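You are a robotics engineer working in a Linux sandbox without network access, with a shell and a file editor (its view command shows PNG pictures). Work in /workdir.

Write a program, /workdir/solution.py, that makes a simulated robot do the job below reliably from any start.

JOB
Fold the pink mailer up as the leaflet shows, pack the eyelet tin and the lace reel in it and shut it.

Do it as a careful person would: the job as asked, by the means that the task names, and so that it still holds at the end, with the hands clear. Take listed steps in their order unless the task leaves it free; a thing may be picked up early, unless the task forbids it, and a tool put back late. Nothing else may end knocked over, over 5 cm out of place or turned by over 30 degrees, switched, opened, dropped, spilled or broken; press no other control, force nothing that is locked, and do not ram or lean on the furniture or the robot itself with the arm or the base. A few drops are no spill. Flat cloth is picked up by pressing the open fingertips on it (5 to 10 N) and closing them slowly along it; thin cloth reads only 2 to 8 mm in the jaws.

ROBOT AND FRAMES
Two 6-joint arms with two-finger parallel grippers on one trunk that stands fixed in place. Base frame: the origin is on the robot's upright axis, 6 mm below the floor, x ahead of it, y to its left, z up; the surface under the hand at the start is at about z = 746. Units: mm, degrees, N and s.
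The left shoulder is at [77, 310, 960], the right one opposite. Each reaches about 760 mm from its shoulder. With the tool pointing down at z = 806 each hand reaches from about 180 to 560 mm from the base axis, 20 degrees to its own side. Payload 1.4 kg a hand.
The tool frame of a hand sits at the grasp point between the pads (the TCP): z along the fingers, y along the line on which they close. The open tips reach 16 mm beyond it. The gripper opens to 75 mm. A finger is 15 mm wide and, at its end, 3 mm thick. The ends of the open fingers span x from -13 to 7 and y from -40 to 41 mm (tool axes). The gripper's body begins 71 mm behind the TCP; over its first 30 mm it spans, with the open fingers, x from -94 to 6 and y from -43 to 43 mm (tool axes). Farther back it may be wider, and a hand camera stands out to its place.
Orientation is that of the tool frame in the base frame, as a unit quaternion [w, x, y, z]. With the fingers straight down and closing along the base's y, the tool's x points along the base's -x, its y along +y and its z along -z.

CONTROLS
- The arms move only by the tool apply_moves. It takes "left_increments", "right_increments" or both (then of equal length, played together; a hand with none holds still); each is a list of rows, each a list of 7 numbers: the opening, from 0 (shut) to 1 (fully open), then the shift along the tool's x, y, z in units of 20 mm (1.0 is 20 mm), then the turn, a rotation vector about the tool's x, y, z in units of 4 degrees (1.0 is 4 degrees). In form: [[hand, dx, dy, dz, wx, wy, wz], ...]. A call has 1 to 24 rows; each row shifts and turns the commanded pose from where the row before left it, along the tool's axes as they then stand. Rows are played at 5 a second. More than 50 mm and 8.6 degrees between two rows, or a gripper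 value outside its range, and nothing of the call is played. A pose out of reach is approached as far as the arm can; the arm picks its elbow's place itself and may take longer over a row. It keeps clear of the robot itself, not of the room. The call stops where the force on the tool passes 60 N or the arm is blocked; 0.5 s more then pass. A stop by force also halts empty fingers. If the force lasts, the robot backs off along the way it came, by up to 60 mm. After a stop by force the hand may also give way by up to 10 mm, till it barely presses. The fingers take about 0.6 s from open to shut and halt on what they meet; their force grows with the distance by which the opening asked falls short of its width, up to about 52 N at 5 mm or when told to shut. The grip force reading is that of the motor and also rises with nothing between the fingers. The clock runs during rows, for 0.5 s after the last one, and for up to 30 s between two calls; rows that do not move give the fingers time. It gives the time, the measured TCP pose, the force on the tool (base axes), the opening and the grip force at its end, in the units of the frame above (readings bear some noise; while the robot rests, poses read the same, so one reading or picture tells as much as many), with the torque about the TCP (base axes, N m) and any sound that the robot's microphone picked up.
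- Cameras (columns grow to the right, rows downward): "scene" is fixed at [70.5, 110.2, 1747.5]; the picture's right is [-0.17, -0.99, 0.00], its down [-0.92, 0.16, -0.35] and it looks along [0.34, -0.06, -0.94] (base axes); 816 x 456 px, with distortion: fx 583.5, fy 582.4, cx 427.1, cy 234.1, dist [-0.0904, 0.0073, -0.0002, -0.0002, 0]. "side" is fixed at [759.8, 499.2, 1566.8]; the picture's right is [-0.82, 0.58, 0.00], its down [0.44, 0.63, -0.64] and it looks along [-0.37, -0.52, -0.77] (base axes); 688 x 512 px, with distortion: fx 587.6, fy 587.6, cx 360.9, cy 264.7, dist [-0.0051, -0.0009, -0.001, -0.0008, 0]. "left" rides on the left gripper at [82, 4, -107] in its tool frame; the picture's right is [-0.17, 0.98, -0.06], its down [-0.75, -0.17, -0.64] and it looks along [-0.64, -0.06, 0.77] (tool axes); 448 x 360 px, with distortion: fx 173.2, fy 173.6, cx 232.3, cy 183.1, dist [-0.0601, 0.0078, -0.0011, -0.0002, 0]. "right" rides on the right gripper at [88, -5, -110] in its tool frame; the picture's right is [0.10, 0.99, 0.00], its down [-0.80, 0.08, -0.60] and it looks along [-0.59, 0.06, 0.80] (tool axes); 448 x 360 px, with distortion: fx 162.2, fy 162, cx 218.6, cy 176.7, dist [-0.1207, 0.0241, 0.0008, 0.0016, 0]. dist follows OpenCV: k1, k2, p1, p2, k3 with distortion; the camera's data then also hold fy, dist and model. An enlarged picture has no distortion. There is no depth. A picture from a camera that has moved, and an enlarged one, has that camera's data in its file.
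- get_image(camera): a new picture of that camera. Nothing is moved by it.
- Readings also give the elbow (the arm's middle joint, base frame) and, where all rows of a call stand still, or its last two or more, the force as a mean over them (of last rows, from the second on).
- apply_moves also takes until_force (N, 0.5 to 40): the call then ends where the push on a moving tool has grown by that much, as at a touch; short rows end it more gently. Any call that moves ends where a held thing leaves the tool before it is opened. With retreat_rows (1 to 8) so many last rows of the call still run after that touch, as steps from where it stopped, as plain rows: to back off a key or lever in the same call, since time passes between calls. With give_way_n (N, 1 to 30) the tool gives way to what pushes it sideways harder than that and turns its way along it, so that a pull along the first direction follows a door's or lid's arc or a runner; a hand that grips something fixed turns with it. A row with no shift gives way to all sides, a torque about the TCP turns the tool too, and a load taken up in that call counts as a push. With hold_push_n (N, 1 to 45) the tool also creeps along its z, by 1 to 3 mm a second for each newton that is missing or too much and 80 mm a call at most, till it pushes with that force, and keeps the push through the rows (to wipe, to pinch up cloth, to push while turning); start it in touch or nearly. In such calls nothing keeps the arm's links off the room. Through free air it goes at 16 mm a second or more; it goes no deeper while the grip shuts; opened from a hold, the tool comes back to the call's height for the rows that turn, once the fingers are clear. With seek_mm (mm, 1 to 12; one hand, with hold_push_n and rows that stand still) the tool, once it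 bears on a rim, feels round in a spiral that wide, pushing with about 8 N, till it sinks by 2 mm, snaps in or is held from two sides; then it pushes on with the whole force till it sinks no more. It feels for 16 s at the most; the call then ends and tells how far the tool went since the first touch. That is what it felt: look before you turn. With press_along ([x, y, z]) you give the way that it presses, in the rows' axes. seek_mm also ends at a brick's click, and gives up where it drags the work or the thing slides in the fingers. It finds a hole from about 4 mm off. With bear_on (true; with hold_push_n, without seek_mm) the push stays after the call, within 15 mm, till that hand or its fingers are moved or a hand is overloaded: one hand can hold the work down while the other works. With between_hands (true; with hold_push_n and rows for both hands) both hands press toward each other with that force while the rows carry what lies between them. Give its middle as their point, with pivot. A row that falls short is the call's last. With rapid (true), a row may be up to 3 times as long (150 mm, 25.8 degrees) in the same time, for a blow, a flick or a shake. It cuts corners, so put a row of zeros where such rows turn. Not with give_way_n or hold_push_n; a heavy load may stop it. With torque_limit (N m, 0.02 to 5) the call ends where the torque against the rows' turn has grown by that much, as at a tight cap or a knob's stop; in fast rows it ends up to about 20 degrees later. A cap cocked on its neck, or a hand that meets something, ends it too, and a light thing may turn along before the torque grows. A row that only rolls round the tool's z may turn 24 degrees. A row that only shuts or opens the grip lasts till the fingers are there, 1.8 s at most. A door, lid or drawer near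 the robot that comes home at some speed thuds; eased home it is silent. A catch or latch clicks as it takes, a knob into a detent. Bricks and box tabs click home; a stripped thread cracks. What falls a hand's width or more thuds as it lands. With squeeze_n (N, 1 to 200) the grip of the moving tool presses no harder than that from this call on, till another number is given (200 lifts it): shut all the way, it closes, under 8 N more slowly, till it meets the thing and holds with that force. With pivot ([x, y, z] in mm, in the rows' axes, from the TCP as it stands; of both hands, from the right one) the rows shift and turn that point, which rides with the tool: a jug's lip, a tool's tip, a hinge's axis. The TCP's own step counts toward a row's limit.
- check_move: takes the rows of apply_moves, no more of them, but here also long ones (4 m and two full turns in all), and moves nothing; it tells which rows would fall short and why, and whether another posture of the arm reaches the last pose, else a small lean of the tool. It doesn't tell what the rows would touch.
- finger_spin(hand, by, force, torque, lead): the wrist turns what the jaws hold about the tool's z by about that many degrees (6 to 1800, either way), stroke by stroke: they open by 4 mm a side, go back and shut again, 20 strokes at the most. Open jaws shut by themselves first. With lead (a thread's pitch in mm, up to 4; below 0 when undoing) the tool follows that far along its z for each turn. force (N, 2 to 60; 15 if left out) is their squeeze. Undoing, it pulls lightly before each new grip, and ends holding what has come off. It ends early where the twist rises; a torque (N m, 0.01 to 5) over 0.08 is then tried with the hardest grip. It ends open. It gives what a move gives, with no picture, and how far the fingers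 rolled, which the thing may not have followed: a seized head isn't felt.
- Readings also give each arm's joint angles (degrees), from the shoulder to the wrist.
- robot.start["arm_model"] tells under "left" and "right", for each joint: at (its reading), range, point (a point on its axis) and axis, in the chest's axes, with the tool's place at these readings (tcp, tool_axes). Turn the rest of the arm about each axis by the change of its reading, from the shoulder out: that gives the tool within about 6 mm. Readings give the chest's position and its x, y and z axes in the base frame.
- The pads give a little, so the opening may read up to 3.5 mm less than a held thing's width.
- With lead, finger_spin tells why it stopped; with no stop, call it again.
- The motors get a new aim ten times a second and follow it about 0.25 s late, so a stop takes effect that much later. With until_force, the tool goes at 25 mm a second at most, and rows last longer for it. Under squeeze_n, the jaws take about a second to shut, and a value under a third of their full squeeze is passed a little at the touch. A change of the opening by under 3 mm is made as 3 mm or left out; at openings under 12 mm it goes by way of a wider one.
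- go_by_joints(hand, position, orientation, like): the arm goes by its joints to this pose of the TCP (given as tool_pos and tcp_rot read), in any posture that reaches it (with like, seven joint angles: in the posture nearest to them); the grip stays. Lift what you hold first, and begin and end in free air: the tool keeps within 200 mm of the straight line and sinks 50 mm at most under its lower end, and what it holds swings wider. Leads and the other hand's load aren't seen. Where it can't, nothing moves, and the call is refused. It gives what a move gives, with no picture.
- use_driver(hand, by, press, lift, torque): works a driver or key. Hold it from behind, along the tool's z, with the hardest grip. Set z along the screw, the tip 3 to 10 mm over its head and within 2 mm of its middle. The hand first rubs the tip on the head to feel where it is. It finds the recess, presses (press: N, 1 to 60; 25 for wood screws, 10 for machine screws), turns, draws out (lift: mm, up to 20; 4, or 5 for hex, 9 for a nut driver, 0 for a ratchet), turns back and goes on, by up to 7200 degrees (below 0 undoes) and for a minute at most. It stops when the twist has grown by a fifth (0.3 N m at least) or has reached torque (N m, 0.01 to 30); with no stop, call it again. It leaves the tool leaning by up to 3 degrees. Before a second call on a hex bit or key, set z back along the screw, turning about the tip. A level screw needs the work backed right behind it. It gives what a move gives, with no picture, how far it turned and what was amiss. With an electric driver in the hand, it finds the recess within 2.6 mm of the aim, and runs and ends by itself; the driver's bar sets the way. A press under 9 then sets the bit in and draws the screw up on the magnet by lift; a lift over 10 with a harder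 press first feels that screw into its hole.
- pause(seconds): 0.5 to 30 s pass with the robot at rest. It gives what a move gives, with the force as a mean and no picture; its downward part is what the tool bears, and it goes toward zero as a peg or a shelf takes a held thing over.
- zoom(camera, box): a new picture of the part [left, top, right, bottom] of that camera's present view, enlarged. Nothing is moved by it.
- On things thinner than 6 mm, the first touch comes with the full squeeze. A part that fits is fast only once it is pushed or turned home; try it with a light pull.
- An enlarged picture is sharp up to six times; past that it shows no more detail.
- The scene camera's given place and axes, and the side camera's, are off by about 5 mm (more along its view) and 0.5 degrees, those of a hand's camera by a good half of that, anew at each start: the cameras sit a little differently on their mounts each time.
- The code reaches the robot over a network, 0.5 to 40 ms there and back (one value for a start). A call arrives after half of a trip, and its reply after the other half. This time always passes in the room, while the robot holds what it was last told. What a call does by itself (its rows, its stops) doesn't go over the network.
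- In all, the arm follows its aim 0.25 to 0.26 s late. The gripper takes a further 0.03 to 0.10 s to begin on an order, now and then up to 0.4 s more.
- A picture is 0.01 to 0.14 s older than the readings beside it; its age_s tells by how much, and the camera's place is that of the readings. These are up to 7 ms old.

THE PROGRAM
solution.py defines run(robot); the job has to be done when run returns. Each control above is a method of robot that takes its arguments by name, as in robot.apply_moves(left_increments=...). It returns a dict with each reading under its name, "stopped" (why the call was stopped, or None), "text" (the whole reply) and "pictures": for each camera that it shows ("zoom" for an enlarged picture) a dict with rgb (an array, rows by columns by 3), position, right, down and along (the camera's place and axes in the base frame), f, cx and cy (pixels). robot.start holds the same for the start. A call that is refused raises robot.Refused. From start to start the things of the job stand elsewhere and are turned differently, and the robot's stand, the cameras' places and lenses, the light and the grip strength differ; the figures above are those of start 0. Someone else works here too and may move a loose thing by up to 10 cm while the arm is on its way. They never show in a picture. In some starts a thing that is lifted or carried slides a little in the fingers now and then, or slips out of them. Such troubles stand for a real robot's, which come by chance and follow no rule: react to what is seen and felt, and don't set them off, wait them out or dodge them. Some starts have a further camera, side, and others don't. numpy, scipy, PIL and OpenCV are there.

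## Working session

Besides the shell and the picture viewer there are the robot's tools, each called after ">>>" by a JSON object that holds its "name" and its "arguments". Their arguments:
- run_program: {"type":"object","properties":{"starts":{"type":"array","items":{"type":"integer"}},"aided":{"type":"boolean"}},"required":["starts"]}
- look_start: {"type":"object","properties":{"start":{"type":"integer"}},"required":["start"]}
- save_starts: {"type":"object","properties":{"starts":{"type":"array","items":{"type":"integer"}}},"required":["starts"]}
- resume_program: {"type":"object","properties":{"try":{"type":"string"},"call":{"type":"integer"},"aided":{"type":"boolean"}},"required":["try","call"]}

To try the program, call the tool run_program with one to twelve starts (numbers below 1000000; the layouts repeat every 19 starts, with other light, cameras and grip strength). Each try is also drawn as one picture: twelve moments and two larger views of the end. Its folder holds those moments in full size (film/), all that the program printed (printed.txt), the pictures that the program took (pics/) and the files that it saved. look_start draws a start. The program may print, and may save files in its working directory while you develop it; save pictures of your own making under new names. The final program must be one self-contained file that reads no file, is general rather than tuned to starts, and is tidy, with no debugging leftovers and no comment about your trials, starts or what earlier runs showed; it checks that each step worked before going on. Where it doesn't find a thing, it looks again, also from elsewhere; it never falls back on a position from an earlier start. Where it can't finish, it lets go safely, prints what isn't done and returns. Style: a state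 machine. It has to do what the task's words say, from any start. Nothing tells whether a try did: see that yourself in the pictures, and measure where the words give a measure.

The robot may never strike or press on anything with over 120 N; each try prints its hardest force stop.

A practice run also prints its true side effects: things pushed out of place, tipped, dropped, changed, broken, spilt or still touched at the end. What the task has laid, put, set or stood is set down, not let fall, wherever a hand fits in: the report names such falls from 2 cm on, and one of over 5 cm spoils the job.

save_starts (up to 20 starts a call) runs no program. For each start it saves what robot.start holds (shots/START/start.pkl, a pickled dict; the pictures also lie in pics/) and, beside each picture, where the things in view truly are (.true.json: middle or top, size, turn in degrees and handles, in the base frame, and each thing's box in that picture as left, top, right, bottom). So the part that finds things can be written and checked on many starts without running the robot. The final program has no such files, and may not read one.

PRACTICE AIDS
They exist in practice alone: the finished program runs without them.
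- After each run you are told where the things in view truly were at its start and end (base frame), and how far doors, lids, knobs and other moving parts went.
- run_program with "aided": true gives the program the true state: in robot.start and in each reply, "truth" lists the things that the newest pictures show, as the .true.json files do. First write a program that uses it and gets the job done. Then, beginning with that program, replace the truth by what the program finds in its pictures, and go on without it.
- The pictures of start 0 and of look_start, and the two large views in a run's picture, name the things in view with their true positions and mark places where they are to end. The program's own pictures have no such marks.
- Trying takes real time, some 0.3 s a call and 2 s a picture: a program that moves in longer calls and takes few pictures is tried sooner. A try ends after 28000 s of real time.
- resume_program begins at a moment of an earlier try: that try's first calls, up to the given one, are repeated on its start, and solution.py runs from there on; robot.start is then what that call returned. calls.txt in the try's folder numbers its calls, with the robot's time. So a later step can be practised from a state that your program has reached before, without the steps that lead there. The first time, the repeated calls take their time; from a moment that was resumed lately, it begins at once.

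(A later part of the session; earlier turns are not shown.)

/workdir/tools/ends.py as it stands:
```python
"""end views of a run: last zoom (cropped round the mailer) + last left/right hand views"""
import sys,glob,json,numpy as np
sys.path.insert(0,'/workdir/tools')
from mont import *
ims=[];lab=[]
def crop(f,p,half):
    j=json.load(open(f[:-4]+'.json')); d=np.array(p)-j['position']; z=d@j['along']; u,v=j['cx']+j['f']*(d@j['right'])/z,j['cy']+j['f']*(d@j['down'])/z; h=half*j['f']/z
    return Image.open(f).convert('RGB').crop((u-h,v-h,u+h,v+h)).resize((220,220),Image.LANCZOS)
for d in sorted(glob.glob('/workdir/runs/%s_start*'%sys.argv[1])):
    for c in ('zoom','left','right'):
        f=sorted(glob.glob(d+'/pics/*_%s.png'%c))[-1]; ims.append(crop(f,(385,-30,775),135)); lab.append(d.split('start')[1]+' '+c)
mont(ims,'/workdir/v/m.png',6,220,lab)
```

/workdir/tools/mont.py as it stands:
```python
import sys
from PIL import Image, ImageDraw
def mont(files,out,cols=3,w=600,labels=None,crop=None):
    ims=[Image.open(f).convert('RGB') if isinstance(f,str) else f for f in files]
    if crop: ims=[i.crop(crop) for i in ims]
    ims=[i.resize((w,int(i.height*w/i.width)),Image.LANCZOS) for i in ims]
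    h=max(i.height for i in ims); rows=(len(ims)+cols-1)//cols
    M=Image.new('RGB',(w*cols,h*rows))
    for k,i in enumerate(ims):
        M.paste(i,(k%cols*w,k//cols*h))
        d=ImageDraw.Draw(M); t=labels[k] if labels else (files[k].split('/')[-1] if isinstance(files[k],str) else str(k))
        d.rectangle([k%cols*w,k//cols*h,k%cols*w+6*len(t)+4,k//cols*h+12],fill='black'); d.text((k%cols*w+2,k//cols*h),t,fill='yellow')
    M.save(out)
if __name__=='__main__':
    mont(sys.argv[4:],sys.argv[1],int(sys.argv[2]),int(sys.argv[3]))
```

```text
truly, parts that move: pink mailer left inner wall turns from 90 (shut) to 0 (open) degrees: -0 at the start, -0 to 108.2 on the way, 92.5 at the end; pink mailer left front ear turns from 90 (shut) to 0 (open) degrees: -0 at the start, -11.4 to 172 on the way, 90 at the end; pink mailer left wall top turns from 90 (shut) to 0 (open) degrees: -0 at the start, -0 to 91.9 on the way, 86.8 at the end; pink mailer left outer wall turns from 90 (shut) to 0 (open) degrees: -0 at the start, -0 to 91.2 on the way, 89.6 at the end; pink mailer left back ear turns from 90 (shut) to 0 (open) degrees: 0 at the start, 0 to 172 on the way, 90.1 at the end; pink mailer left lid wing turns from 90 (shut) to 0 (open) degrees: 0 at the start, 0 to 171.9 on the way, 101.1 at the end; pink mailer back wall turns from 90 (shut) to 0 (open) degrees: -0 at the start, -0 to 91.3 on the way, 91.2 at the end; pink mailer lid turns from 90 (shut) to 0 (open) degrees: -0 at the start, -4.8 to 91.5 on the way, 91.5 at the end
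The mailer is folded, packed and shut.

start 246: the program ran to its end; ended at 977 s after 446 calls; force stops 0; side effects: none; picture: runs/133_start246/film.png
truly, at the start (base frame, mm): pink mailer middle [304.0, 71.0, 734.0], turned -125.0 degrees; eyelet tin middle [524.0, 195.0, 742.0], turned -126.0 degrees; pink mailer inside top [307.0, 69.0, 736.0], turned -125.0 degrees; lace reel middle [372.0, -297.0, 742.0], turned 16.0 degrees; spacer strip middle [313.0, 451.0, 744.0], turned 23.0 degrees; spacer strip middle [325.0, 502.0, 744.0], turned 8.0 degrees; board rest middle [334.0, 545.0, 738.0], turned -10.0 degrees; spacer strip middle [361.0, 536.0, 744.0], turned -10.0 degrees; book page middle [298.0, 338.0, 747.0], turned -105.0 degrees; pink mailer right wall top middle [221.0, -45.0, 734.0], turned to -0.0 degrees (shut 90.0, open 0.0); pink mailer right back ear middle [312.0, -52.0, 734.0], turned to 0.0 degrees (shut 90.0, open 0.0); pink mailer right inner wall middle [202.0, -72.0, 734.0], turned to -0.0 degrees (shut 90.0, open 0.0); spacer strip middle [334.0, 594.0, 744.0], turned -41.0 degrees; pink mailer right outer wall middle [241.0, -18.0, 734.0], turned to -0.0 degrees (shut 90.0, open 0.0); pink mailer right lid wing middle [381.0, -92.0, 734.0], turned to 0.0 degrees (shut 90.0, open 0.0); board rest middle [343.0, 326.0, 738.0], turned -105.0 degrees
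truly, at the end (base frame, mm): pink mailer middle [393.0, -19.0, 734.0], turned -88.0 degrees; eyelet tin middle [387.0, 11.0, 745.0], turned -175.0 degrees; pink mailer inside top [397.0, -19.0, 736.0], turned -88.0 degrees; lace reel middle [393.0, -47.0, 745.0], turned 16.0 degrees; book page middle [388.0, 314.0, 747.0], turned -105.0 degrees; pink mailer left wall top middle [390.0, 56.0, 795.0], turned to 94.8 degrees (shut 90.0, open 0.0); board rest middle [343.0, 326.0, 738.0], turned -105.0 degrees; pink mailer right wall top middle [395.0, -94.0, 796.0], turned to 87.5 degrees (shut 90.0, open 0.0); pink mailer left outer wall middle [390.0, 60.0, 765.0], turned to 89.6 degrees (shut 90.0, open 0.0); pink mailer left back ear middle [417.0, 57.0, 763.0], turned to 89.5 degrees (shut 90.0, open 0.0); thumb nut middle [544.0, 310.0, 739.0], turned 60.0 degrees; pink mailer right outer wall middle [395.0, -97.0, 765.0], turned to 89.5 degrees (shut 90.0, open 0.0); pink mailer left inner wall middle [390.0, 53.0, 765.0], turned to 84.5 degrees (shut 90.0, open 0.0); pink mailer right back ear middle [422.0, -93.0, 763.0], turned to 89.5 degrees (shut 90.0, open 0.0); pink mailer left lid wing middle [392.0, 45.0, 771.0], turned to 97.5 degrees (shut 90.0, open 0.0); pink mailer right inner wall middle [395.0, -90.0, 766.0], turned to 91.8 degrees (shut 90.0, open 0.0)
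truly, parts that move: pink mailer right wall top turns from 90 (shut) to 0 (open) degrees: -0 at the start, -0 to 99.1 on the way, 87.5 at the end; pink mailer right back ear turns from 90 (shut) to 0 (open) degrees: 0 at the start, 0 to 172 on the way, 89.5 at the end; pink mailer right inner wall turns from 90 (shut) to 0 (open) degrees: -0 at the start, -0 to 110 on the way, 91.8 at the end; pink mailer right outer wall turns from 90 (shut) to 0 (open) degrees: -0 at the start, -0 to 90.6 on the way, 89.5 at the end; pink mailer right lid wing turns from 90 (shut) to 0 (open) degrees: 0 at the start, 0 to 162.6 on the way, 95.9 at the end; pink mailer left front ear turns from 90 (shut) to 0 (open) degrees: -0 at the start, -13.5 to 172 on the way, 89.4 at the end; pink mailer left inner wall turns from 90 (shut) to 0 (open) degrees: -0 at the start, -0 to 110.1 on the way, 84.5 at the end; pink mailer left wall top turns from 90 (shut) to 0 (open) degrees: -0 at the start, -0 to 95.4 on the way, 94.8 at the end
The mailer is folded, packed and shut.

start 247: the program ran to its end; ended at 1003 s after 441 calls; force stops 0; side effects: none; picture: runs/133_start247/film.png
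truly, at the start (base frame, mm): pink mailer middle [334.0, -16.0, 748.0], turned -101.0 degrees; eyelet tin middle [511.0, 215.0, 754.0], turned -42.0 degrees; pink mailer inside top [338.0, -17.0, 749.0], turned -101.0 degrees; lace reel middle [435.0, -224.0, 755.0], turned 5.0 degrees; spacer strip middle [227.0, 436.0, 759.0], turned 12.0 degrees; board rest middle [239.0, 494.0, 752.0], turned -6.0 degrees; spacer strip middle [240.0, 534.0, 759.0], turned -12.0 degrees; spacer strip middle [237.0, 389.0, 759.0], turned 12.0 degrees; pink mailer right outer wall middle [314.0, -124.0, 748.0], turned to -0.0 degrees (shut 90.0, open 0.0); pink mailer right wall top middle [307.0, -157.0, 748.0], turned to -0.0 degrees (shut 90.0, open 0.0); spacer strip middle [178.0, 485.0, 755.0], turned -26.0 degrees; pink mailer right inner wall middle [301.0, -189.0, 748.0], turned to -0.0 degrees (shut 90.0, open 0.0); pink mailer right front ear middle [240.0, -96.0, 748.0], turned to -0.0 degrees (shut 90.0, open 0.0); pink mailer right back ear middle [393.0, -126.0, 748.0], turned to 0.0 degrees (shut 90.0, open 0.0); book back board middle [359.0, 513.0, 769.0], turned -78.0 degrees; spacer strip middle [197.0, 577.0, 756.0], turned 12.0 degrees
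truly, at the end (base frame, mm): pink mailer middle [389.0, -36.0, 748.0], turned -95.0 degrees; eyelet tin middle [395.0, -8.0, 757.0], turned -8.0 degrees; pink mailer inside top [393.0, -36.0, 749.0], turned -95.0 degrees; lace reel middle [390.0, -66.0, 758.0], turned 8.0 degrees; thumb nut middle [466.0, 308.0, 752.0], turned 102.0 degrees; book page middle [356.0, 318.0, 760.0], turned -78.0 degrees; pink mailer left wall top middle [396.0, 39.0, 809.0], turned to 94.8 degrees (shut 90.0, open 0.0); pink mailer right wall top middle [382.0, -111.0, 809.0], turned to 87.3 degrees (shut 90.0, open 0.0); pink mailer left outer wall middle [396.0, 42.0, 779.0], turned to 89.6 degrees (shut 90.0, open 0.0); board rest middle [316.0, 310.0, 751.0], turned -78.0 degrees; pink mailer right back ear middle [409.0, -113.0, 776.0], turned to 89.4 degrees (shut 90.0, open 0.0); pink mailer right outer wall middle [382.0, -114.0, 779.0], turned to 89.5 degrees (shut 90.0, open 0.0); pink mailer left back ear middle [423.0, 36.0, 776.0], turned to 89.4 degrees (shut 90.0, open 0.0); pink mailer left inner wall middle [396.0, 35.0, 779.0], turned to 84.5 degrees (shut 90.0, open 0.0); pink mailer left front ear middle [368.0, 41.0, 777.0], turned to 89.5 degrees (shut 90.0, open 0.0); pink mailer right inner wall middle [383.0, -107.0, 779.0], turned to 92.0 degrees (shut 90.0, open 0.0)
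truly, parts that move: pink mailer right outer wall turns from 90 (shut) to 0 (open) degrees: -0 at the start, -0 to 90.5 on the way, 89.5 at the end; pink mailer right wall top turns from 90 (shut) to 0 (open) degrees: -0 at the start, -0 to 98.9 on the way, 87.3 at the end; pink mailer right inner wall turns from 90 (shut) to 0 (open) degrees: -0 at the start, -0 to 110.9 on the way, 92 at the end; pink mailer right front ear turns from 90 (shut) to 0 (open) degrees: -0 at the start, -16.1 to 172 on the way, 89.4 at the end; pink mailer right back ear turns from 90 (shut) to 0 (open) degrees: 0 at the start, 0 to 172 on the way, 89.4 at the end; pink mailer left inner wall turns from 90 (shut) to 0 (open) degrees: -0 at the start, -0 to 110.8 on the way, 84.5 at the end; pink mailer left wall top turns from 90 (shut) to 0 (open) degrees: -0 at the start, -0 to 95.2 on the way, 94.8 at the end; pink mailer left outer wall turns from 90 (shut) to 0 (open) degrees: -0 at the start, -0 to 91.2 on the way, 89.6 at the end
pack the eyelet tin: stopped in row 6 (left hand): the held thing left the tool; the commanded pose is now the measured one
pack the eyelet tin: the eyelet tin is not where it lay
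The mailer is folded, packed and shut.

start 248: the program ran to its end; ended at 1096 s after 498 calls; force stops 0; side effects: none; picture: runs/133_start248/film.png
truly, at the start (base frame, mm): pink mailer middle [266.0, 50.0, 742.0], turned -93.0 degrees; eyelet tin middle [370.0, 323.0, 749.0], turned -50.0 degrees; pink mailer inside top [270.0, 50.0, 744.0], turned -93.0 degrees; lace reel middle [392.0, -189.0, 750.0], turned 140.0 degrees; pink mailer right outer wall middle [261.0, -59.0, 742.0], turned to -0.0 degrees (shut 90.0, open 0.0); pink mailer right wall top middle [259.0, -92.0, 742.0], turned to -0.0 degrees (shut 90.0, open 0.0); pink mailer right inner wall middle [258.0, -125.0, 742.0], turned to -0.0 degrees (shut 90.0, open 0.0); pink mailer right back ear middle [340.0, -50.0, 742.0], turned to 0.0 degrees (shut 90.0, open 0.0); pink mailer right front ear middle [184.0, -42.0, 742.0], turned to -0.0 degrees (shut 90.0, open 0.0); pink mailer left inner wall middle [275.0, 226.0, 742.0], turned to -0.0 degrees (shut 90.0, open 0.0); pink mailer left wall top middle [273.0, 193.0, 742.0], turned to -0.0 degrees (shut 90.0, open 0.0); pink mailer back wall middle [346.0, 46.0, 742.0], turned to -0.0 degrees (shut 90.0, open 0.0); pink mailer left back ear middle [349.0, 143.0, 742.0], turned to 0.0 degrees (shut 90.0, open 0.0); pink mailer front wall middle [187.0, 54.0, 742.0], turned to 0.0 degrees (shut 90.0, open 0.0); thumb nut middle [328.0, 418.0, 747.0], turned 141.0 degrees; pink mailer left outer wall middle [272.0, 159.0, 742.0], turned to -0.0 degrees (shut 90.0, open 0.0)
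truly, at the end (base frame, mm): pink mailer middle [371.0, -36.0, 743.0], turned -91.0 degrees; eyelet tin middle [365.0, -5.0, 752.0], turned -2.0 degrees; pink mailer inside top [375.0, -36.0, 744.0], turned -91.0 degrees; lace reel middle [359.0, -62.0, 754.0], turned 111.0 degrees; yellow baby t-shirt middle [341.0, -371.0, 763.0], its own corners (two of the hem, then the upper outer ends) [[293.0, -458.0, 743.0], [340.0, -437.0, 763.0], [446.0, -436.0, 744.0], [291.0, -285.0, 742.0]], the middle of its top edge [431.0, -387.0, 749.0], 26% lying open; pink mailer left wall top middle [373.0, 39.0, 803.0], turned to 94.8 degrees (shut 90.0, open 0.0); pink mailer right wall top middle [370.0, -111.0, 804.0], turned to 86.8 degrees (shut 90.0, open 0.0); pink mailer left outer wall middle [373.0, 43.0, 773.0], turned to 89.6 degrees (shut 90.0, open 0.0); pink mailer left back ear middle [400.0, 39.0, 771.0], turned to 89.4 degrees (shut 90.0, open 0.0); pink mailer left inner wall middle [373.0, 36.0, 773.0], turned to 84.5 degrees (shut 90.0, open 0.0); pink mailer right outer wall middle [370.0, -114.0, 773.0], turned to 89.6 degrees (shut 90.0, open 0.0); pink mailer left lid wing middle [375.0, 29.0, 779.0], turned to 95.6 degrees (shut 90.0, open 0.0); pink mailer left front ear middle [345.0, 40.0, 772.0], turned to 89.4 degrees (shut 90.0, open 0.0); pink mailer right back ear middle [397.0, -112.0, 771.0], turned to 89.4 degrees (shut 90.0, open 0.0); mailer leaflet middle [609.0, 201.0, 874.0], turned -70.0 degrees; pink mailer right inner wall middle [370.0, -107.0, 774.0], turned to 92.5 degrees (shut 90.0, open 0.0)
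truly, parts that move: pink mailer right outer wall turns from 90 (shut) to 0 (open) degrees: -0 at the start, -0 to 90.6 on the way, 89.6 at the end; pink mailer right wall top turns from 90 (shut) to 0 (open) degrees: -0 at the start, -0 to 98.4 on the way, 86.8 at the end; pink mailer right inner wall turns from 90 (shut) to 0 (open) degrees: -0 at the start, -0 to 110.3 on the way, 92.5 at the end; pink mailer right back ear turns from 90 (shut) to 0 (open) degrees: 0 at the start, 0 to 172 on the way, 89.4 at the end; pink mailer right front ear turns from 90 (shut) to 0 (open) degrees: -0 at the start, -14.2 to 172 on the way, 89.4 at the end; pink mailer left inner wall turns from 90 (shut) to 0 (open) degrees: -0 at the start, -0 to 109.3 on the way, 84.5 at the end; pink mailer left wall top turns from 90 (shut) to 0 (open) degrees: -0 at the start, -0 to 95.1 on the way, 94.8 at the end; pink mailer back wall turns from 90 (shut) to 0 (open) degrees: -0 at the start, -0.3 to 91.3 on the way, 91.2 at the end
The mailer is folded, packed and shut.

start 249: the program ran to its end; ended at 1108 s after 494 calls; force stops 0; side effects: none; picture: runs/133_start249/film.png
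truly, at the start (base frame, mm): pink mailer middle [381.0, -137.0, 743.0], turned -97.0 degrees; eyelet tin middle [517.0, 48.0, 750.0], turned 59.0 degrees; pink mailer inside top [385.0, -138.0, 744.0], turned -97.0 degrees; lace reel middle [427.0, -336.0, 750.0], turned 111.0 degrees; spacer strip middle [449.0, 363.0, 754.0], turned -25.0 degrees; spacer strip middle [452.0, 398.0, 754.0], turned -11.0 degrees; pink mailer right front ear middle [293.0, -224.0, 743.0], turned to -0.0 degrees (shut 90.0, open 0.0); spacer strip middle [433.0, 302.0, 752.0], turned -11.0 degrees; pink mailer right outer wall middle [369.0, -245.0, 743.0], turned to -0.0 degrees (shut 90.0, open 0.0); pink mailer right wall top middle [365.0, -279.0, 743.0], turned to -0.0 degrees (shut 90.0, open 0.0); pink mailer right inner wall middle [361.0, -312.0, 743.0], turned to -0.0 degrees (shut 90.0, open 0.0); board rest middle [473.0, 397.0, 747.0], turned -44.0 degrees; pink mailer front wall middle [303.0, -128.0, 743.0], turned to 0.0 degrees (shut 90.0, open 0.0); pink mailer right back ear middle [448.0, -242.0, 743.0], turned to 0.0 degrees (shut 90.0, open 0.0); spacer strip middle [471.0, 493.0, 749.0], turned -11.0 degrees; book page middle [427.0, 209.0, 754.0], turned -101.0 degrees
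truly, at the end (base frame, mm): pink mailer middle [383.0, -16.0, 743.0], turned -89.0 degrees; eyelet tin middle [375.0, -44.0, 753.0], turned 4.0 degrees; pink mailer inside top [387.0, -16.0, 745.0], turned -89.0 degrees; lace reel middle [379.0, 12.0, 753.0], turned 120.0 degrees; book page middle [427.0, 209.0, 754.0], turned -101.0 degrees; board rest middle [473.0, 200.0, 746.0], turned -101.0 degrees; spacer strip middle [433.0, 302.0, 752.0], turned -11.0 degrees; book page middle [519.0, 190.0, 754.0], turned -101.0 degrees; pink mailer right wall top middle [384.0, -91.0, 804.0], turned to 88.0 degrees (shut 90.0, open 0.0); pink mailer left wall top middle [383.0, 60.0, 804.0], turned to 94.8 degrees (shut 90.0, open 0.0); spacer strip middle [449.0, 363.0, 754.0], turned -25.0 degrees; pink mailer right outer wall middle [384.0, -94.0, 774.0], turned to 89.6 degrees (shut 90.0, open 0.0); pink mailer left outer wall middle [383.0, 63.0, 774.0], turned to 89.6 degrees (shut 90.0, open 0.0); pink mailer left back ear middle [410.0, 60.0, 772.0], turned to 89.4 degrees (shut 90.0, open 0.0); pink mailer right back ear middle [411.0, -90.0, 772.0], turned to 90.0 degrees (shut 90.0, open 0.0); pink mailer right inner wall middle [384.0, -87.0, 775.0], turned to 91.3 degrees (shut 90.0, open 0.0)
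truly, parts that move: pink mailer right front ear turns from 90 (shut) to 0 (open) degrees: -0 at the start, -16.9 to 172 on the way, 89.9 at the end; pink mailer right outer wall turns from 90 (shut) to 0 (open) degrees: -0 at the start, -0 to 90.6 on the way, 89.6 at the end; pink mailer right wall top turns from 90 (shut) to 0 (open) degrees: -0 at the start, -0 to 99.2 on the way, 88 at the end; pink mailer right inner wall turns from 90 (shut) to 0 (open) degrees: -0 at the start, -0 to 108.9 on the way, 91.3 at the end; pink mailer front wall turns from 90 (shut) to 0 (open) degrees: 0 at the start, 0 to 142.5 on the way, 89.2 at the end; pink mailer right back ear turns from 90 (shut) to 0 (open) degrees: 0 at the start, 0 to 172 on the way, 90 at the end; pink mailer left inner wall turns from 90 (shut) to 0 (open) degrees: -0 at the start, -0 to 108.9 on the way, 84.5 at the end; pink mailer left wall top turns from 90 (shut) to 0 (open) degrees: -0 at the start, -0 to 95.2 on the way, 94.8 at the end
The mailer is folded, packed and shut.

start 250: the program ran to its end; ended at 1280 s after 616 calls; force stops 0; side effects: none; picture: runs/133_start250/film.png
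truly, at the start (base frame, mm): pink mailer middle [363.0, -92.0, 744.0], turned -91.0 degrees; eyelet tin middle [591.0, 98.0, 752.0], turned -33.0 degrees; pink mailer inside top [367.0, -92.0, 746.0], turned -91.0 degrees; lace reel middle [594.0, -360.0, 751.0], turned -3.0 degrees; yellow baby t-shirt middle [322.0, -553.0, 764.0], its own corners (two of the hem, then the upper outer ends) [[243.0, -614.0, 745.0], [295.0, -612.0, 765.0], [392.0, -653.0, 746.0], [309.0, -454.0, 744.0]], the middle of its top edge [398.0, -603.0, 751.0], 26% lying open; board rest middle [461.0, 431.0, 748.0], turned -13.0 degrees; spacer strip middle [488.0, 361.0, 753.0], turned -15.0 degrees; spacer strip middle [500.0, 408.0, 752.0], turned -15.0 degrees; spacer strip middle [494.0, 311.0, 751.0], turned -31.0 degrees; spacer strip middle [529.0, 481.0, 751.0], turned -8.0 degrees; spacer strip middle [525.0, 503.0, 752.0], turned -15.0 degrees; book page middle [438.0, 186.0, 757.0], turned -97.0 degrees; pink mailer right inner wall middle [360.0, -268.0, 744.0], turned to -0.0 degrees (shut 90.0, open 0.0); board rest middle [479.0, 181.0, 748.0], turned -97.0 degrees; book page middle [520.0, 176.0, 757.0], turned -97.0 degrees; book page middle [590.0, 580.0, 756.0], turned -119.0 degrees
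truly, at the end (base frame, mm): pink mailer middle [381.0, -23.0, 744.0], turned -92.0 degrees; eyelet tin middle [386.0, 6.0, 755.0], turned -9.0 degrees; pink mailer inside top [385.0, -23.0, 746.0], turned -92.0 degrees; lace reel middle [385.0, -58.0, 754.0], turned -2.0 degrees; book page middle [438.0, 186.0, 757.0], turned -97.0 degrees; board rest middle [479.0, 181.0, 748.0], turned -97.0 degrees; book page middle [520.0, 176.0, 757.0], turned -97.0 degrees; spacer strip middle [494.0, 311.0, 751.0], turned -31.0 degrees; pink mailer right wall top middle [379.0, -98.0, 806.0], turned to 86.5 degrees (shut 90.0, open 0.0); pink mailer left wall top middle [384.0, 52.0, 805.0], turned to 93.9 degrees (shut 90.0, open 0.0); pink mailer right outer wall middle [379.0, -102.0, 775.0], turned to 89.6 degrees (shut 90.0, open 0.0); pink mailer right back ear middle [406.0, -99.0, 773.0], turned to 90.0 degrees (shut 90.0, open 0.0); pink mailer left outer wall middle [384.0, 55.0, 775.0], turned to 89.6 degrees (shut 90.0, open 0.0); pink mailer right inner wall middle [379.0, -94.0, 776.0], turned to 92.8 degrees (shut 90.0, open 0.0); pink mailer left back ear middle [411.0, 51.0, 773.0], turned to 90.0 degrees (shut 90.0, open 0.0); pink mailer right lid wing middle [381.0, -88.0, 781.0], turned to 96.2 degrees (shut 90.0, open 0.0)
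truly, parts that move: pink mailer right inner wall turns from 90 (shut) to 0 (open) degrees: -0 at the start, -0 to 109.3 on the way, 92.8 at the end; pink mailer right wall top turns from 90 (shut) to 0 (open) degrees: -0 at the start, -0 to 99.3 on the way, 86.5 at the end; pink mailer right front ear turns from 90 (shut) to 0 (open) degrees: -0 at the start, -20.7 to 172 on the way, 90 at the end; pink mailer right outer wall turns from 90 (shut) to 0 (open) degrees: -0 at the start, -0 to 90.6 on the way, 89.6 at the end; pink mailer right back ear turns from 90 (shut) to 0 (open) degrees: 0 at the start, 0 to 172 on the way, 90 at the end; pink mailer left inner wall turns from 90 (shut) to 0 (open) degrees: -0 at the start, -0 to 109.8 on the way, 85.4 at the end; pink mailer left wall top turns from 90 (shut) to 0 (open) degrees: -0 at the start, -0 to 95.3 on the way, 93.9 at the end; pink mailer left outer wall turns from 90 (shut) to 0 (open) degrees: -0 at the start, -0 to 90.8 on the way, 89.6 at the end
pack the eyelet tin: stopped in row 5 (left hand): the held thing left the tool; the commanded pose is now the measured one
pack the eyelet tin: the eyelet tin is not where it lay
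pack the eyelet tin: the eyelet tin is not in sight
pack the eyelet tin: the eyelet tin is not in sight
The mailer is folded, packed and shut.

start 251: the program ran to its end; ended at 1091 s after 501 calls; force stops 0; side effects: none; picture: runs/133_start251/film.png
truly, at the start (base frame, mm): pink mailer middle [436.0, -11.0, 743.0], turned -81.0 degrees; eyelet tin middle [687.0, 296.0, 750.0], turned -120.0 degrees; pink mailer inside top [440.0, -11.0, 745.0], turned -81.0 degrees; lace reel middle [616.0, -177.0, 751.0], turned -180.0 degrees; spacer strip middle [440.0, 521.0, 754.0], turned -3.0 degrees; spacer strip middle [443.0, 569.0, 754.0], turned -3.0 degrees; board rest middle [422.0, 603.0, 747.0], turned 20.0 degrees; yellow baby t-shirt middle [452.0, -408.0, 763.0], its own corners (two of the hem, then the upper outer ends) [[387.0, -483.0, 743.0], [438.0, -472.0, 763.0], [541.0, -493.0, 745.0], [421.0, -313.0, 743.0]], the middle of its top edge [537.0, -442.0, 750.0], 26% lying open; spacer strip middle [437.0, 474.0, 744.0], turned -3.0 degrees; spacer strip middle [446.0, 617.0, 753.0], turned -4.0 degrees; spacer strip middle [448.0, 665.0, 751.0], turned -4.0 degrees; book page middle [461.0, 335.0, 755.0], turned -114.0 degrees; book back board middle [587.0, 561.0, 765.0], turned -93.0 degrees; board rest middle [502.0, 316.0, 746.0], turned -114.0 degrees; thumb nut middle [582.0, 389.0, 748.0], turned 45.0 degrees; book page middle [543.0, 298.0, 755.0], turned -114.0 degrees
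truly, at the end (base frame, mm): pink mailer middle [373.0, -30.0, 743.0], turned -90.0 degrees; eyelet tin middle [375.0, -2.0, 753.0], turned 178.0 degrees; lace reel middle [377.0, -61.0, 754.0], turned 169.0 degrees; book page middle [461.0, 335.0, 755.0], turned -114.0 degrees; pink mailer right wall top middle [372.0, -105.0, 804.0], turned to 87.1 degrees (shut 90.0, open 0.0); yellow baby t-shirt middle [452.0, -408.0, 763.0], its own corners (two of the hem, then the upper outer ends) [[387.0, -483.0, 743.0], [438.0, -472.0, 763.0], [541.0, -493.0, 745.0], [421.0, -313.0, 743.0]], the middle of its top edge [537.0, -442.0, 750.0], 26% lying open; board rest middle [502.0, 316.0, 746.0], turned -114.0 degrees; pink mailer left wall top middle [373.0, 46.0, 804.0], turned to 86.6 degrees (shut 90.0, open 0.0); pink mailer right outer wall middle [372.0, -108.0, 774.0], turned to 89.6 degrees (shut 90.0, open 0.0); pink mailer right back ear middle [399.0, -105.0, 772.0], turned to 89.5 degrees (shut 90.0, open 0.0); book page middle [543.0, 298.0, 755.0], turned -114.0 degrees; pink mailer right inner wall middle [372.0, -101.0, 775.0], turned to 92.2 degrees (shut 90.0, open 0.0); pink mailer left outer wall middle [374.0, 49.0, 774.0], turned to 89.6 degrees (shut 90.0, open 0.0); pink mailer left back ear middle [400.0, 45.0, 772.0], turned to 90.0 degrees (shut 90.0, open 0.0); pink mailer right lid wing middle [374.0, -95.0, 780.0], turned to 95.1 degrees (shut 90.0, open 0.0); pink mailer left inner wall middle [373.0, 42.0, 775.0], turned to 92.7 degrees (shut 90.0, open 0.0)
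truly, parts that move: pink mailer left inner wall turns from 90 (shut) to 0 (open) degrees: -0 at the start, -0 to 109.9 on the way, 92.7 at the end; pink mailer right inner wall turns from 90 (shut) to 0 (open) degrees: -0 at the start, -0 to 109.5 on the way, 92.2 at the end; pink mailer left wall top turns from 90 (shut) to 0 (open) degrees: -0 at the start, -0 to 93 on the way, 86.6 at the end; pink mailer left outer wall turns from 90 (shut) to 0 (open) degrees: -0 at the start, -0 to 90.9 on the way, 89.6 at the end; pink mailer left back ear turns from 90 (shut) to 0 (open) degrees: 0 at the start, 0 to 172 on the way, 90 at the end; pink mailer left front ear turns from 90 (shut) to 0 (open) degrees: -0 at the start, -15 to 172 on the way, 90 at the end; pink mailer left lid wing turns from 90 (shut) to 0 (open) degrees: 0 at the start, -0.9 to 172 on the way, 93.9 at the end; pink mailer back wall turns from 90 (shut) to 0 (open) degrees: -0 at the start, -0 to 92.3 on the way, 91.3 at the end
move the lace reel aside: the lace reel is not where it lay
The mailer is folded, packed and shut.
```

```bash
cd /workdir; python3 tools/ends.py 133
```

```text
(no output)
```

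View /workdir/v/m.png

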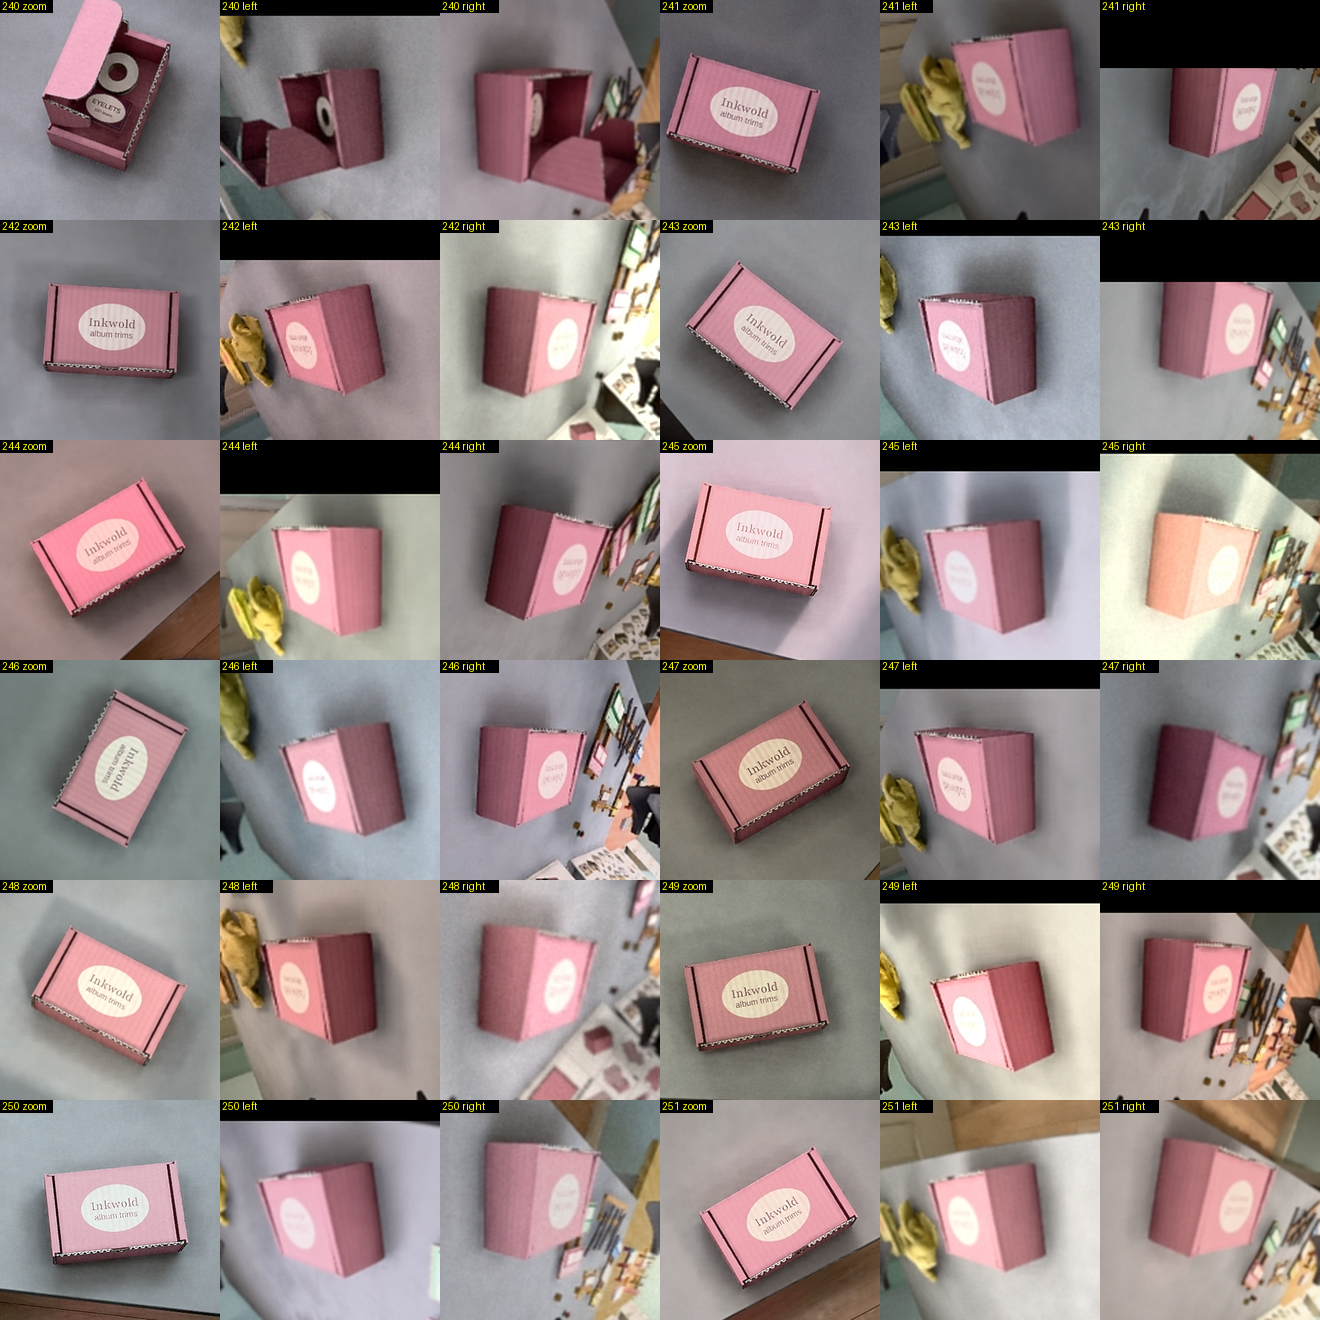

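```bash
cd /workdir && ls runs/133_start240/pics/*zoom.png | wc -l; ls runs/133_start240/pics/*{zoom,scene}.png | xargs -n1 basename | sort | tr '\n' ' '; python3 tools/mont.py v/m.png 4 340 $(ls runs/133_start240/film/*.png)
```

```text
40
000_scene.png 002_scene.png 004_zoom.png 032_zoom.png 060_zoom.png 061_scene.png 063_zoom.png 076_zoom.png 100_zoom.png 111_zoom.png 131_zoom.png 144_zoom.png 157_zoom.png 170_zoom.png 183_zoom.png 191_zoom.png 208_zoom.png 228_zoom.png 248_zoom.png 265_zoom.png 273_zoom.png 287_zoom.png 294_zoom.png 302_zoom.png 319_zoom.png 337_zoom.png 345_zoom.png 358_zoom.png 372_zoom.png 392_zoom.png 411_zoom.png 424_zoom.png 432_zoom.png 458_zoom.png 467_zoom.png 477_zoom.png 487_zoom.png 495_zoom.png 508_zoom.png 519_zoom.png 527_zoom.png 535_zoom.png 546_zoom.png 
```

View /workdir/v/m.png

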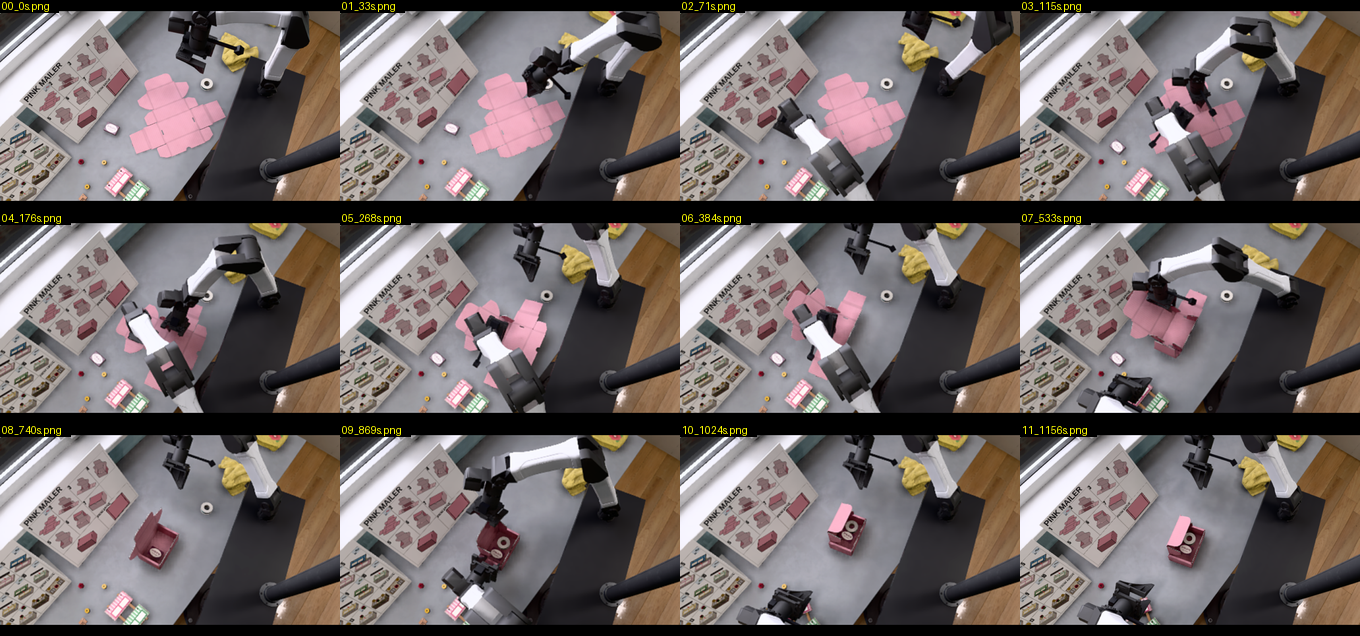

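```bash
cd /workdir && cmp solution.py v/solution_133.py && echo same && wc solution.py src/*.py && cat runs/133_start240/printed.txt | tail -40 && ls runs/133_start240 runs/133_start240/film
```

```text
same
  2433  13495 108802 solution.py
   138    772   5364 src/a_kin.py
    64    414   3026 src/b_card.py
   142    772   6306 src/c_see.py
   152   1064   8375 src/c_tfit.py
   114    685   5837 src/c_utable.py
   236   1318  10885 src/d_arm.py
    77    513   3788 src/e_cal.py
   168    880   8102 src/g_job.py
   564   3041  23157 src/h_fold.py
   443   2321  19400 src/i_room.py
   162    786   6340 src/j_lid.py
   173    929   8222 src/z_run.py
  4866  26990 217604 total
shut the lid: the card does not give way to the right finger
shut the lid: the left fingers slipped off the side wall
shift the mailer: the left fingers missed the card
shut the lid: the left fingers slipped off the side wall
shut the lid: the left fingers slipped off the side wall
shut the lid: the left fingers slipped off the side wall
Not done: shut the lid, press the lid home, make the lid stay down
runs/133_start240:
calls.txt
film
film.png
pics
printed.txt
solution.py

runs/133_start240/film:
00_0s.png
01_33s.png
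02_71s.png
03_115s.png
04_176s.png
05_268s.png
06_384s.png
07_533s.png
08_740s.png
09_869s.png
10_1024s.png
11_1156s.png
```

```bash
cd /workdir && cat src/j_lid.py
```

```text
# ---------------------------------------------------------------- shutting the lid

ON_FLAP = vec(241, 12, -CARD / 2)


def on_lid(job, panel, point, **angles):
    return apply(panel_poses({**job.angles, **angles})[panel], point)


def take_lid(job, arm, panel, hold, out):
    """Pinches the standing lid, or its flap, from above."""
    rotation = along(arm, out, job.angles['back'] + job.angles['lid'] + job.angles['flap'] - 90)
    arm.to(on_lid(job, panel, (275, 130 * arm.sign, 0)), rotation, PINCH, 60, pace=40)
    arm.to(on_lid(job, panel, hold + (30, 22 * arm.sign, 0)))
    arm.to(on_lid(job, panel, hold), pace=15)
    job.body.play(squeeze_n=200)
    pinch(job.body, arm, None, 22)


def fold_wing(job, arm):
    holder, s = job.other(arm), arm.sign
    take_lid(job, holder, 'lid', vec(197, 44 * holder.sign, 0), 38)
    job.angles['lid'] = 90 - job.angles['back']
    holder.to(on_lid(job, 'lid', (197, 44 * holder.sign, 0)), along(holder, 38), force=-3 * EZ, rows=3)
    sweep_flat(job, arm, on_lid(job, 'lid', (153, 67 * s, 0)), s * EY, -EX, 33, along(arm, 58), 14)
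    job.stand_back(arm)
    job.body.play()
    leave_pinch(holder)
    job.angles[arm.hand + ' wing'] = 100


def hold_side_wall(job, arm):
    """Holds the tray down by the top of a side wall, clear of the lid's way."""
    arm.to((-11, 110 * arm.sign, 95), along(arm, 70), CORNER, 54, pace=40)
    press_on_side_wall(job, arm, 17)


def leave_side_wall(arm):
    arm.to(rows=3)
    arm.by((0, 30 * arm.sign, 25))


def crease_flap(job):
    """Pinches the tuck flap from above and turns it forward while the lid stays upright."""
    body, arm, holder = job.body, job.right, job.left
    hold, upright = vec(240, -25, 0), 90 - job.angles['back']

    def take(lid, flap, **how):
        arm.to(on_lid(job, 'flap', hold, lid=upright + lid, flap=flap), along(arm, 30, lid + flap), **how)
        brace(holder, arm)

    hold_side_wall(job, holder)
    take_lid(job, arm, 'flap', hold, 30)
    for angle in np.linspace(job.angles['flap'], 88, 14):
        take(-angle / 11, angle, force=min(angle / 20, 1.2) * EX)
    body.play()
    body.pause(SETTING_TIME)
    for angle in (75, 65, 55, 50):
        take(0, angle)
    arm.to(grip=45, rows=3)
    arm.by(-60 * arm.goal[:3, 2] @ arm.work[:3, :3])
    arm.by(-70 * EY)
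    body.play()
    leave_side_wall(holder)
    job.angles.update(lid=upright, flap=50)


def straddle(arm, lid, flap, slack=0, rear=False):
    """The move that puts one fingertip on the flap and the other, the rear one, behind the lid."""
    poses = panel_poses({'back': 90, 'lid': lid, 'flap': flap})
    lean = max(lid - 45, -10)
    tip, normal, jaws = apply(poses['flap'], ON_FLAP), poses['lid'][:3, 2], vec(cos(lean), 0, sin(lean))
    grip = slack + (apply(poses['lid'], ON_FLAP) - tip) @ normal / (jaws @ normal)
    return dict(place=tip + rear * grip * jaws, rotation=along(arm, 35, lean),
                point=(6.5, (rear - 0.5) * arm.sign * grip, 16), grip=grip, pace=10)


def lid_axes(lid):
    """The ways from the finger on the flap toward the lid's hinge and onward round it."""
    return vec((sin(lid + 22), -cos(lid + 22)), (0, 0), (-cos(lid + 22), -sin(lid + 22)))


def tuck_flap(job):
    """Bends the flap in, takes the corner of lid and flap between the fingers, and leads the flap behind the front wall."""
    body, arm, holder = job.body, job.right, job.left
    hold_side_wall(job, holder)
    first = on_lid(job, 'flap', ON_FLAP)
    arm.to(first + (0, 150 * arm.sign, 40), along(arm, 35, -10), (6.5, -20 * arm.sign, 16), 40, pace=40)
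    arm.to(first + (8, 0, 16))
    body.play(squeeze_n=200)
    bend = [(np.interp(share, (0, 0.45), (job.angles['lid'] + job.angles['back'] - 90, 35)),
             np.interp(share, (0, 0.45, 1), (job.angles['flap'], 80, 122)),
             np.interp(share, (0, 0.7, 1), (3, 8, 3))) for share in np.linspace(0, 1, 19)]
    lead(job, arm, [straddle(arm, *step) for step in bend], [lid_axes(lid) for lid, *_ in bend], vec(3, 1.5))
    arm.to(**straddle(arm, 35, 122), force=arm.force @ arm.work[:3, :3], rows=4)
    angles = range(35, 69, 3)
    lead(job, arm, [straddle(arm, lid, 122, rear=True) for lid in angles], [lid_axes(lid) for lid in angles], vec(2.5, 2.2))
    shut_lid(job, arm, angles[-1])


def ease_off_lid(arm):
    """Queues lifting the fingers so slowly that the lid gains no swing."""
    arm.to(rows=5)
    arm.by(21 * EZ, pace=1)
    arm.by(90 * EZ)


def shut_lid(job, arm, start):
    """Takes the one finger off the flap and the holding hand out of the wing's way, and presses the lid shut."""
    holder, rear = job.other(arm), (6.5, arm.sign * arm.grip / 2, 16)
    spot = apply(inverse(job.mailer @ panel_poses({'back': 90, 'lid': start})['lid']) @ arm.goal, rear)

    def press(*steps):
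        for lid, lean, grip in steps:
            arm.to(on_lid(job, 'lid', spot, back=90, lid=lid), along(arm, 35, lean), (6.5, arm.sign * grip / 2, 16), grip,
                   force=-(lid - 48) / 4 * EZ, rows=2)
        job.body.play()

    holder.to(force=-12 * EZ, rows=6)
    press((start, 16, 57), (start, 8, 60), (71, 2, 66))
    leave_side_wall(holder)
    job.body.play()
    press((76, -2, 74), (83, -4, 74), (90, -6, 74))
    job.body.pause(SETTING_TIME)
    ease_off_lid(arm)
    job.angles.update(lid=91, flap=89)


def press_lid_home(job):
    arm = job.right
    arm.to((-20, 130 * arm.sign, 110), along(arm, 20), CORNER, 30, pace=40)
    arm.to((-20, 0, 85))
    arm.to((-20, 0, 62), force=-2 * EZ, pace=5)
    arm.to(force=-12 * EZ, rows=4)
    job.body.play()
    ease_off_lid(arm)
    job.angles['lid'] = 91


def open_lid(job):
    """Pushes the lid back up by the edge of its flap, where the flap has missed the tray."""
    arm, holder = job.right, job.left

    def edge(lid):
        return on_lid(job, 'flap', (260.5, 10, 0), lid=lid) - (4, 0, 12)

    hold_side_wall(job, holder)
    start = job.angles['lid']
    arm.to(edge(start) + (-20, 130 * arm.sign, 30), along(arm, 45), CORNER, 0, pace=40)
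    arm.to(edge(start) - 14 * EX)
    job.body.play()
    for lid in np.linspace(start, -8, 14):
        arm.to(edge(lid), force=(2, 0, 1))
    job.body.play()
    job.body.pause(SETTING_TIME)
    arm.to(edge(20))
    arm.by((-30, 130 * arm.sign, 0))
    job.body.play()
    leave_side_wall(holder)
    job.angles['lid'] = 10
```

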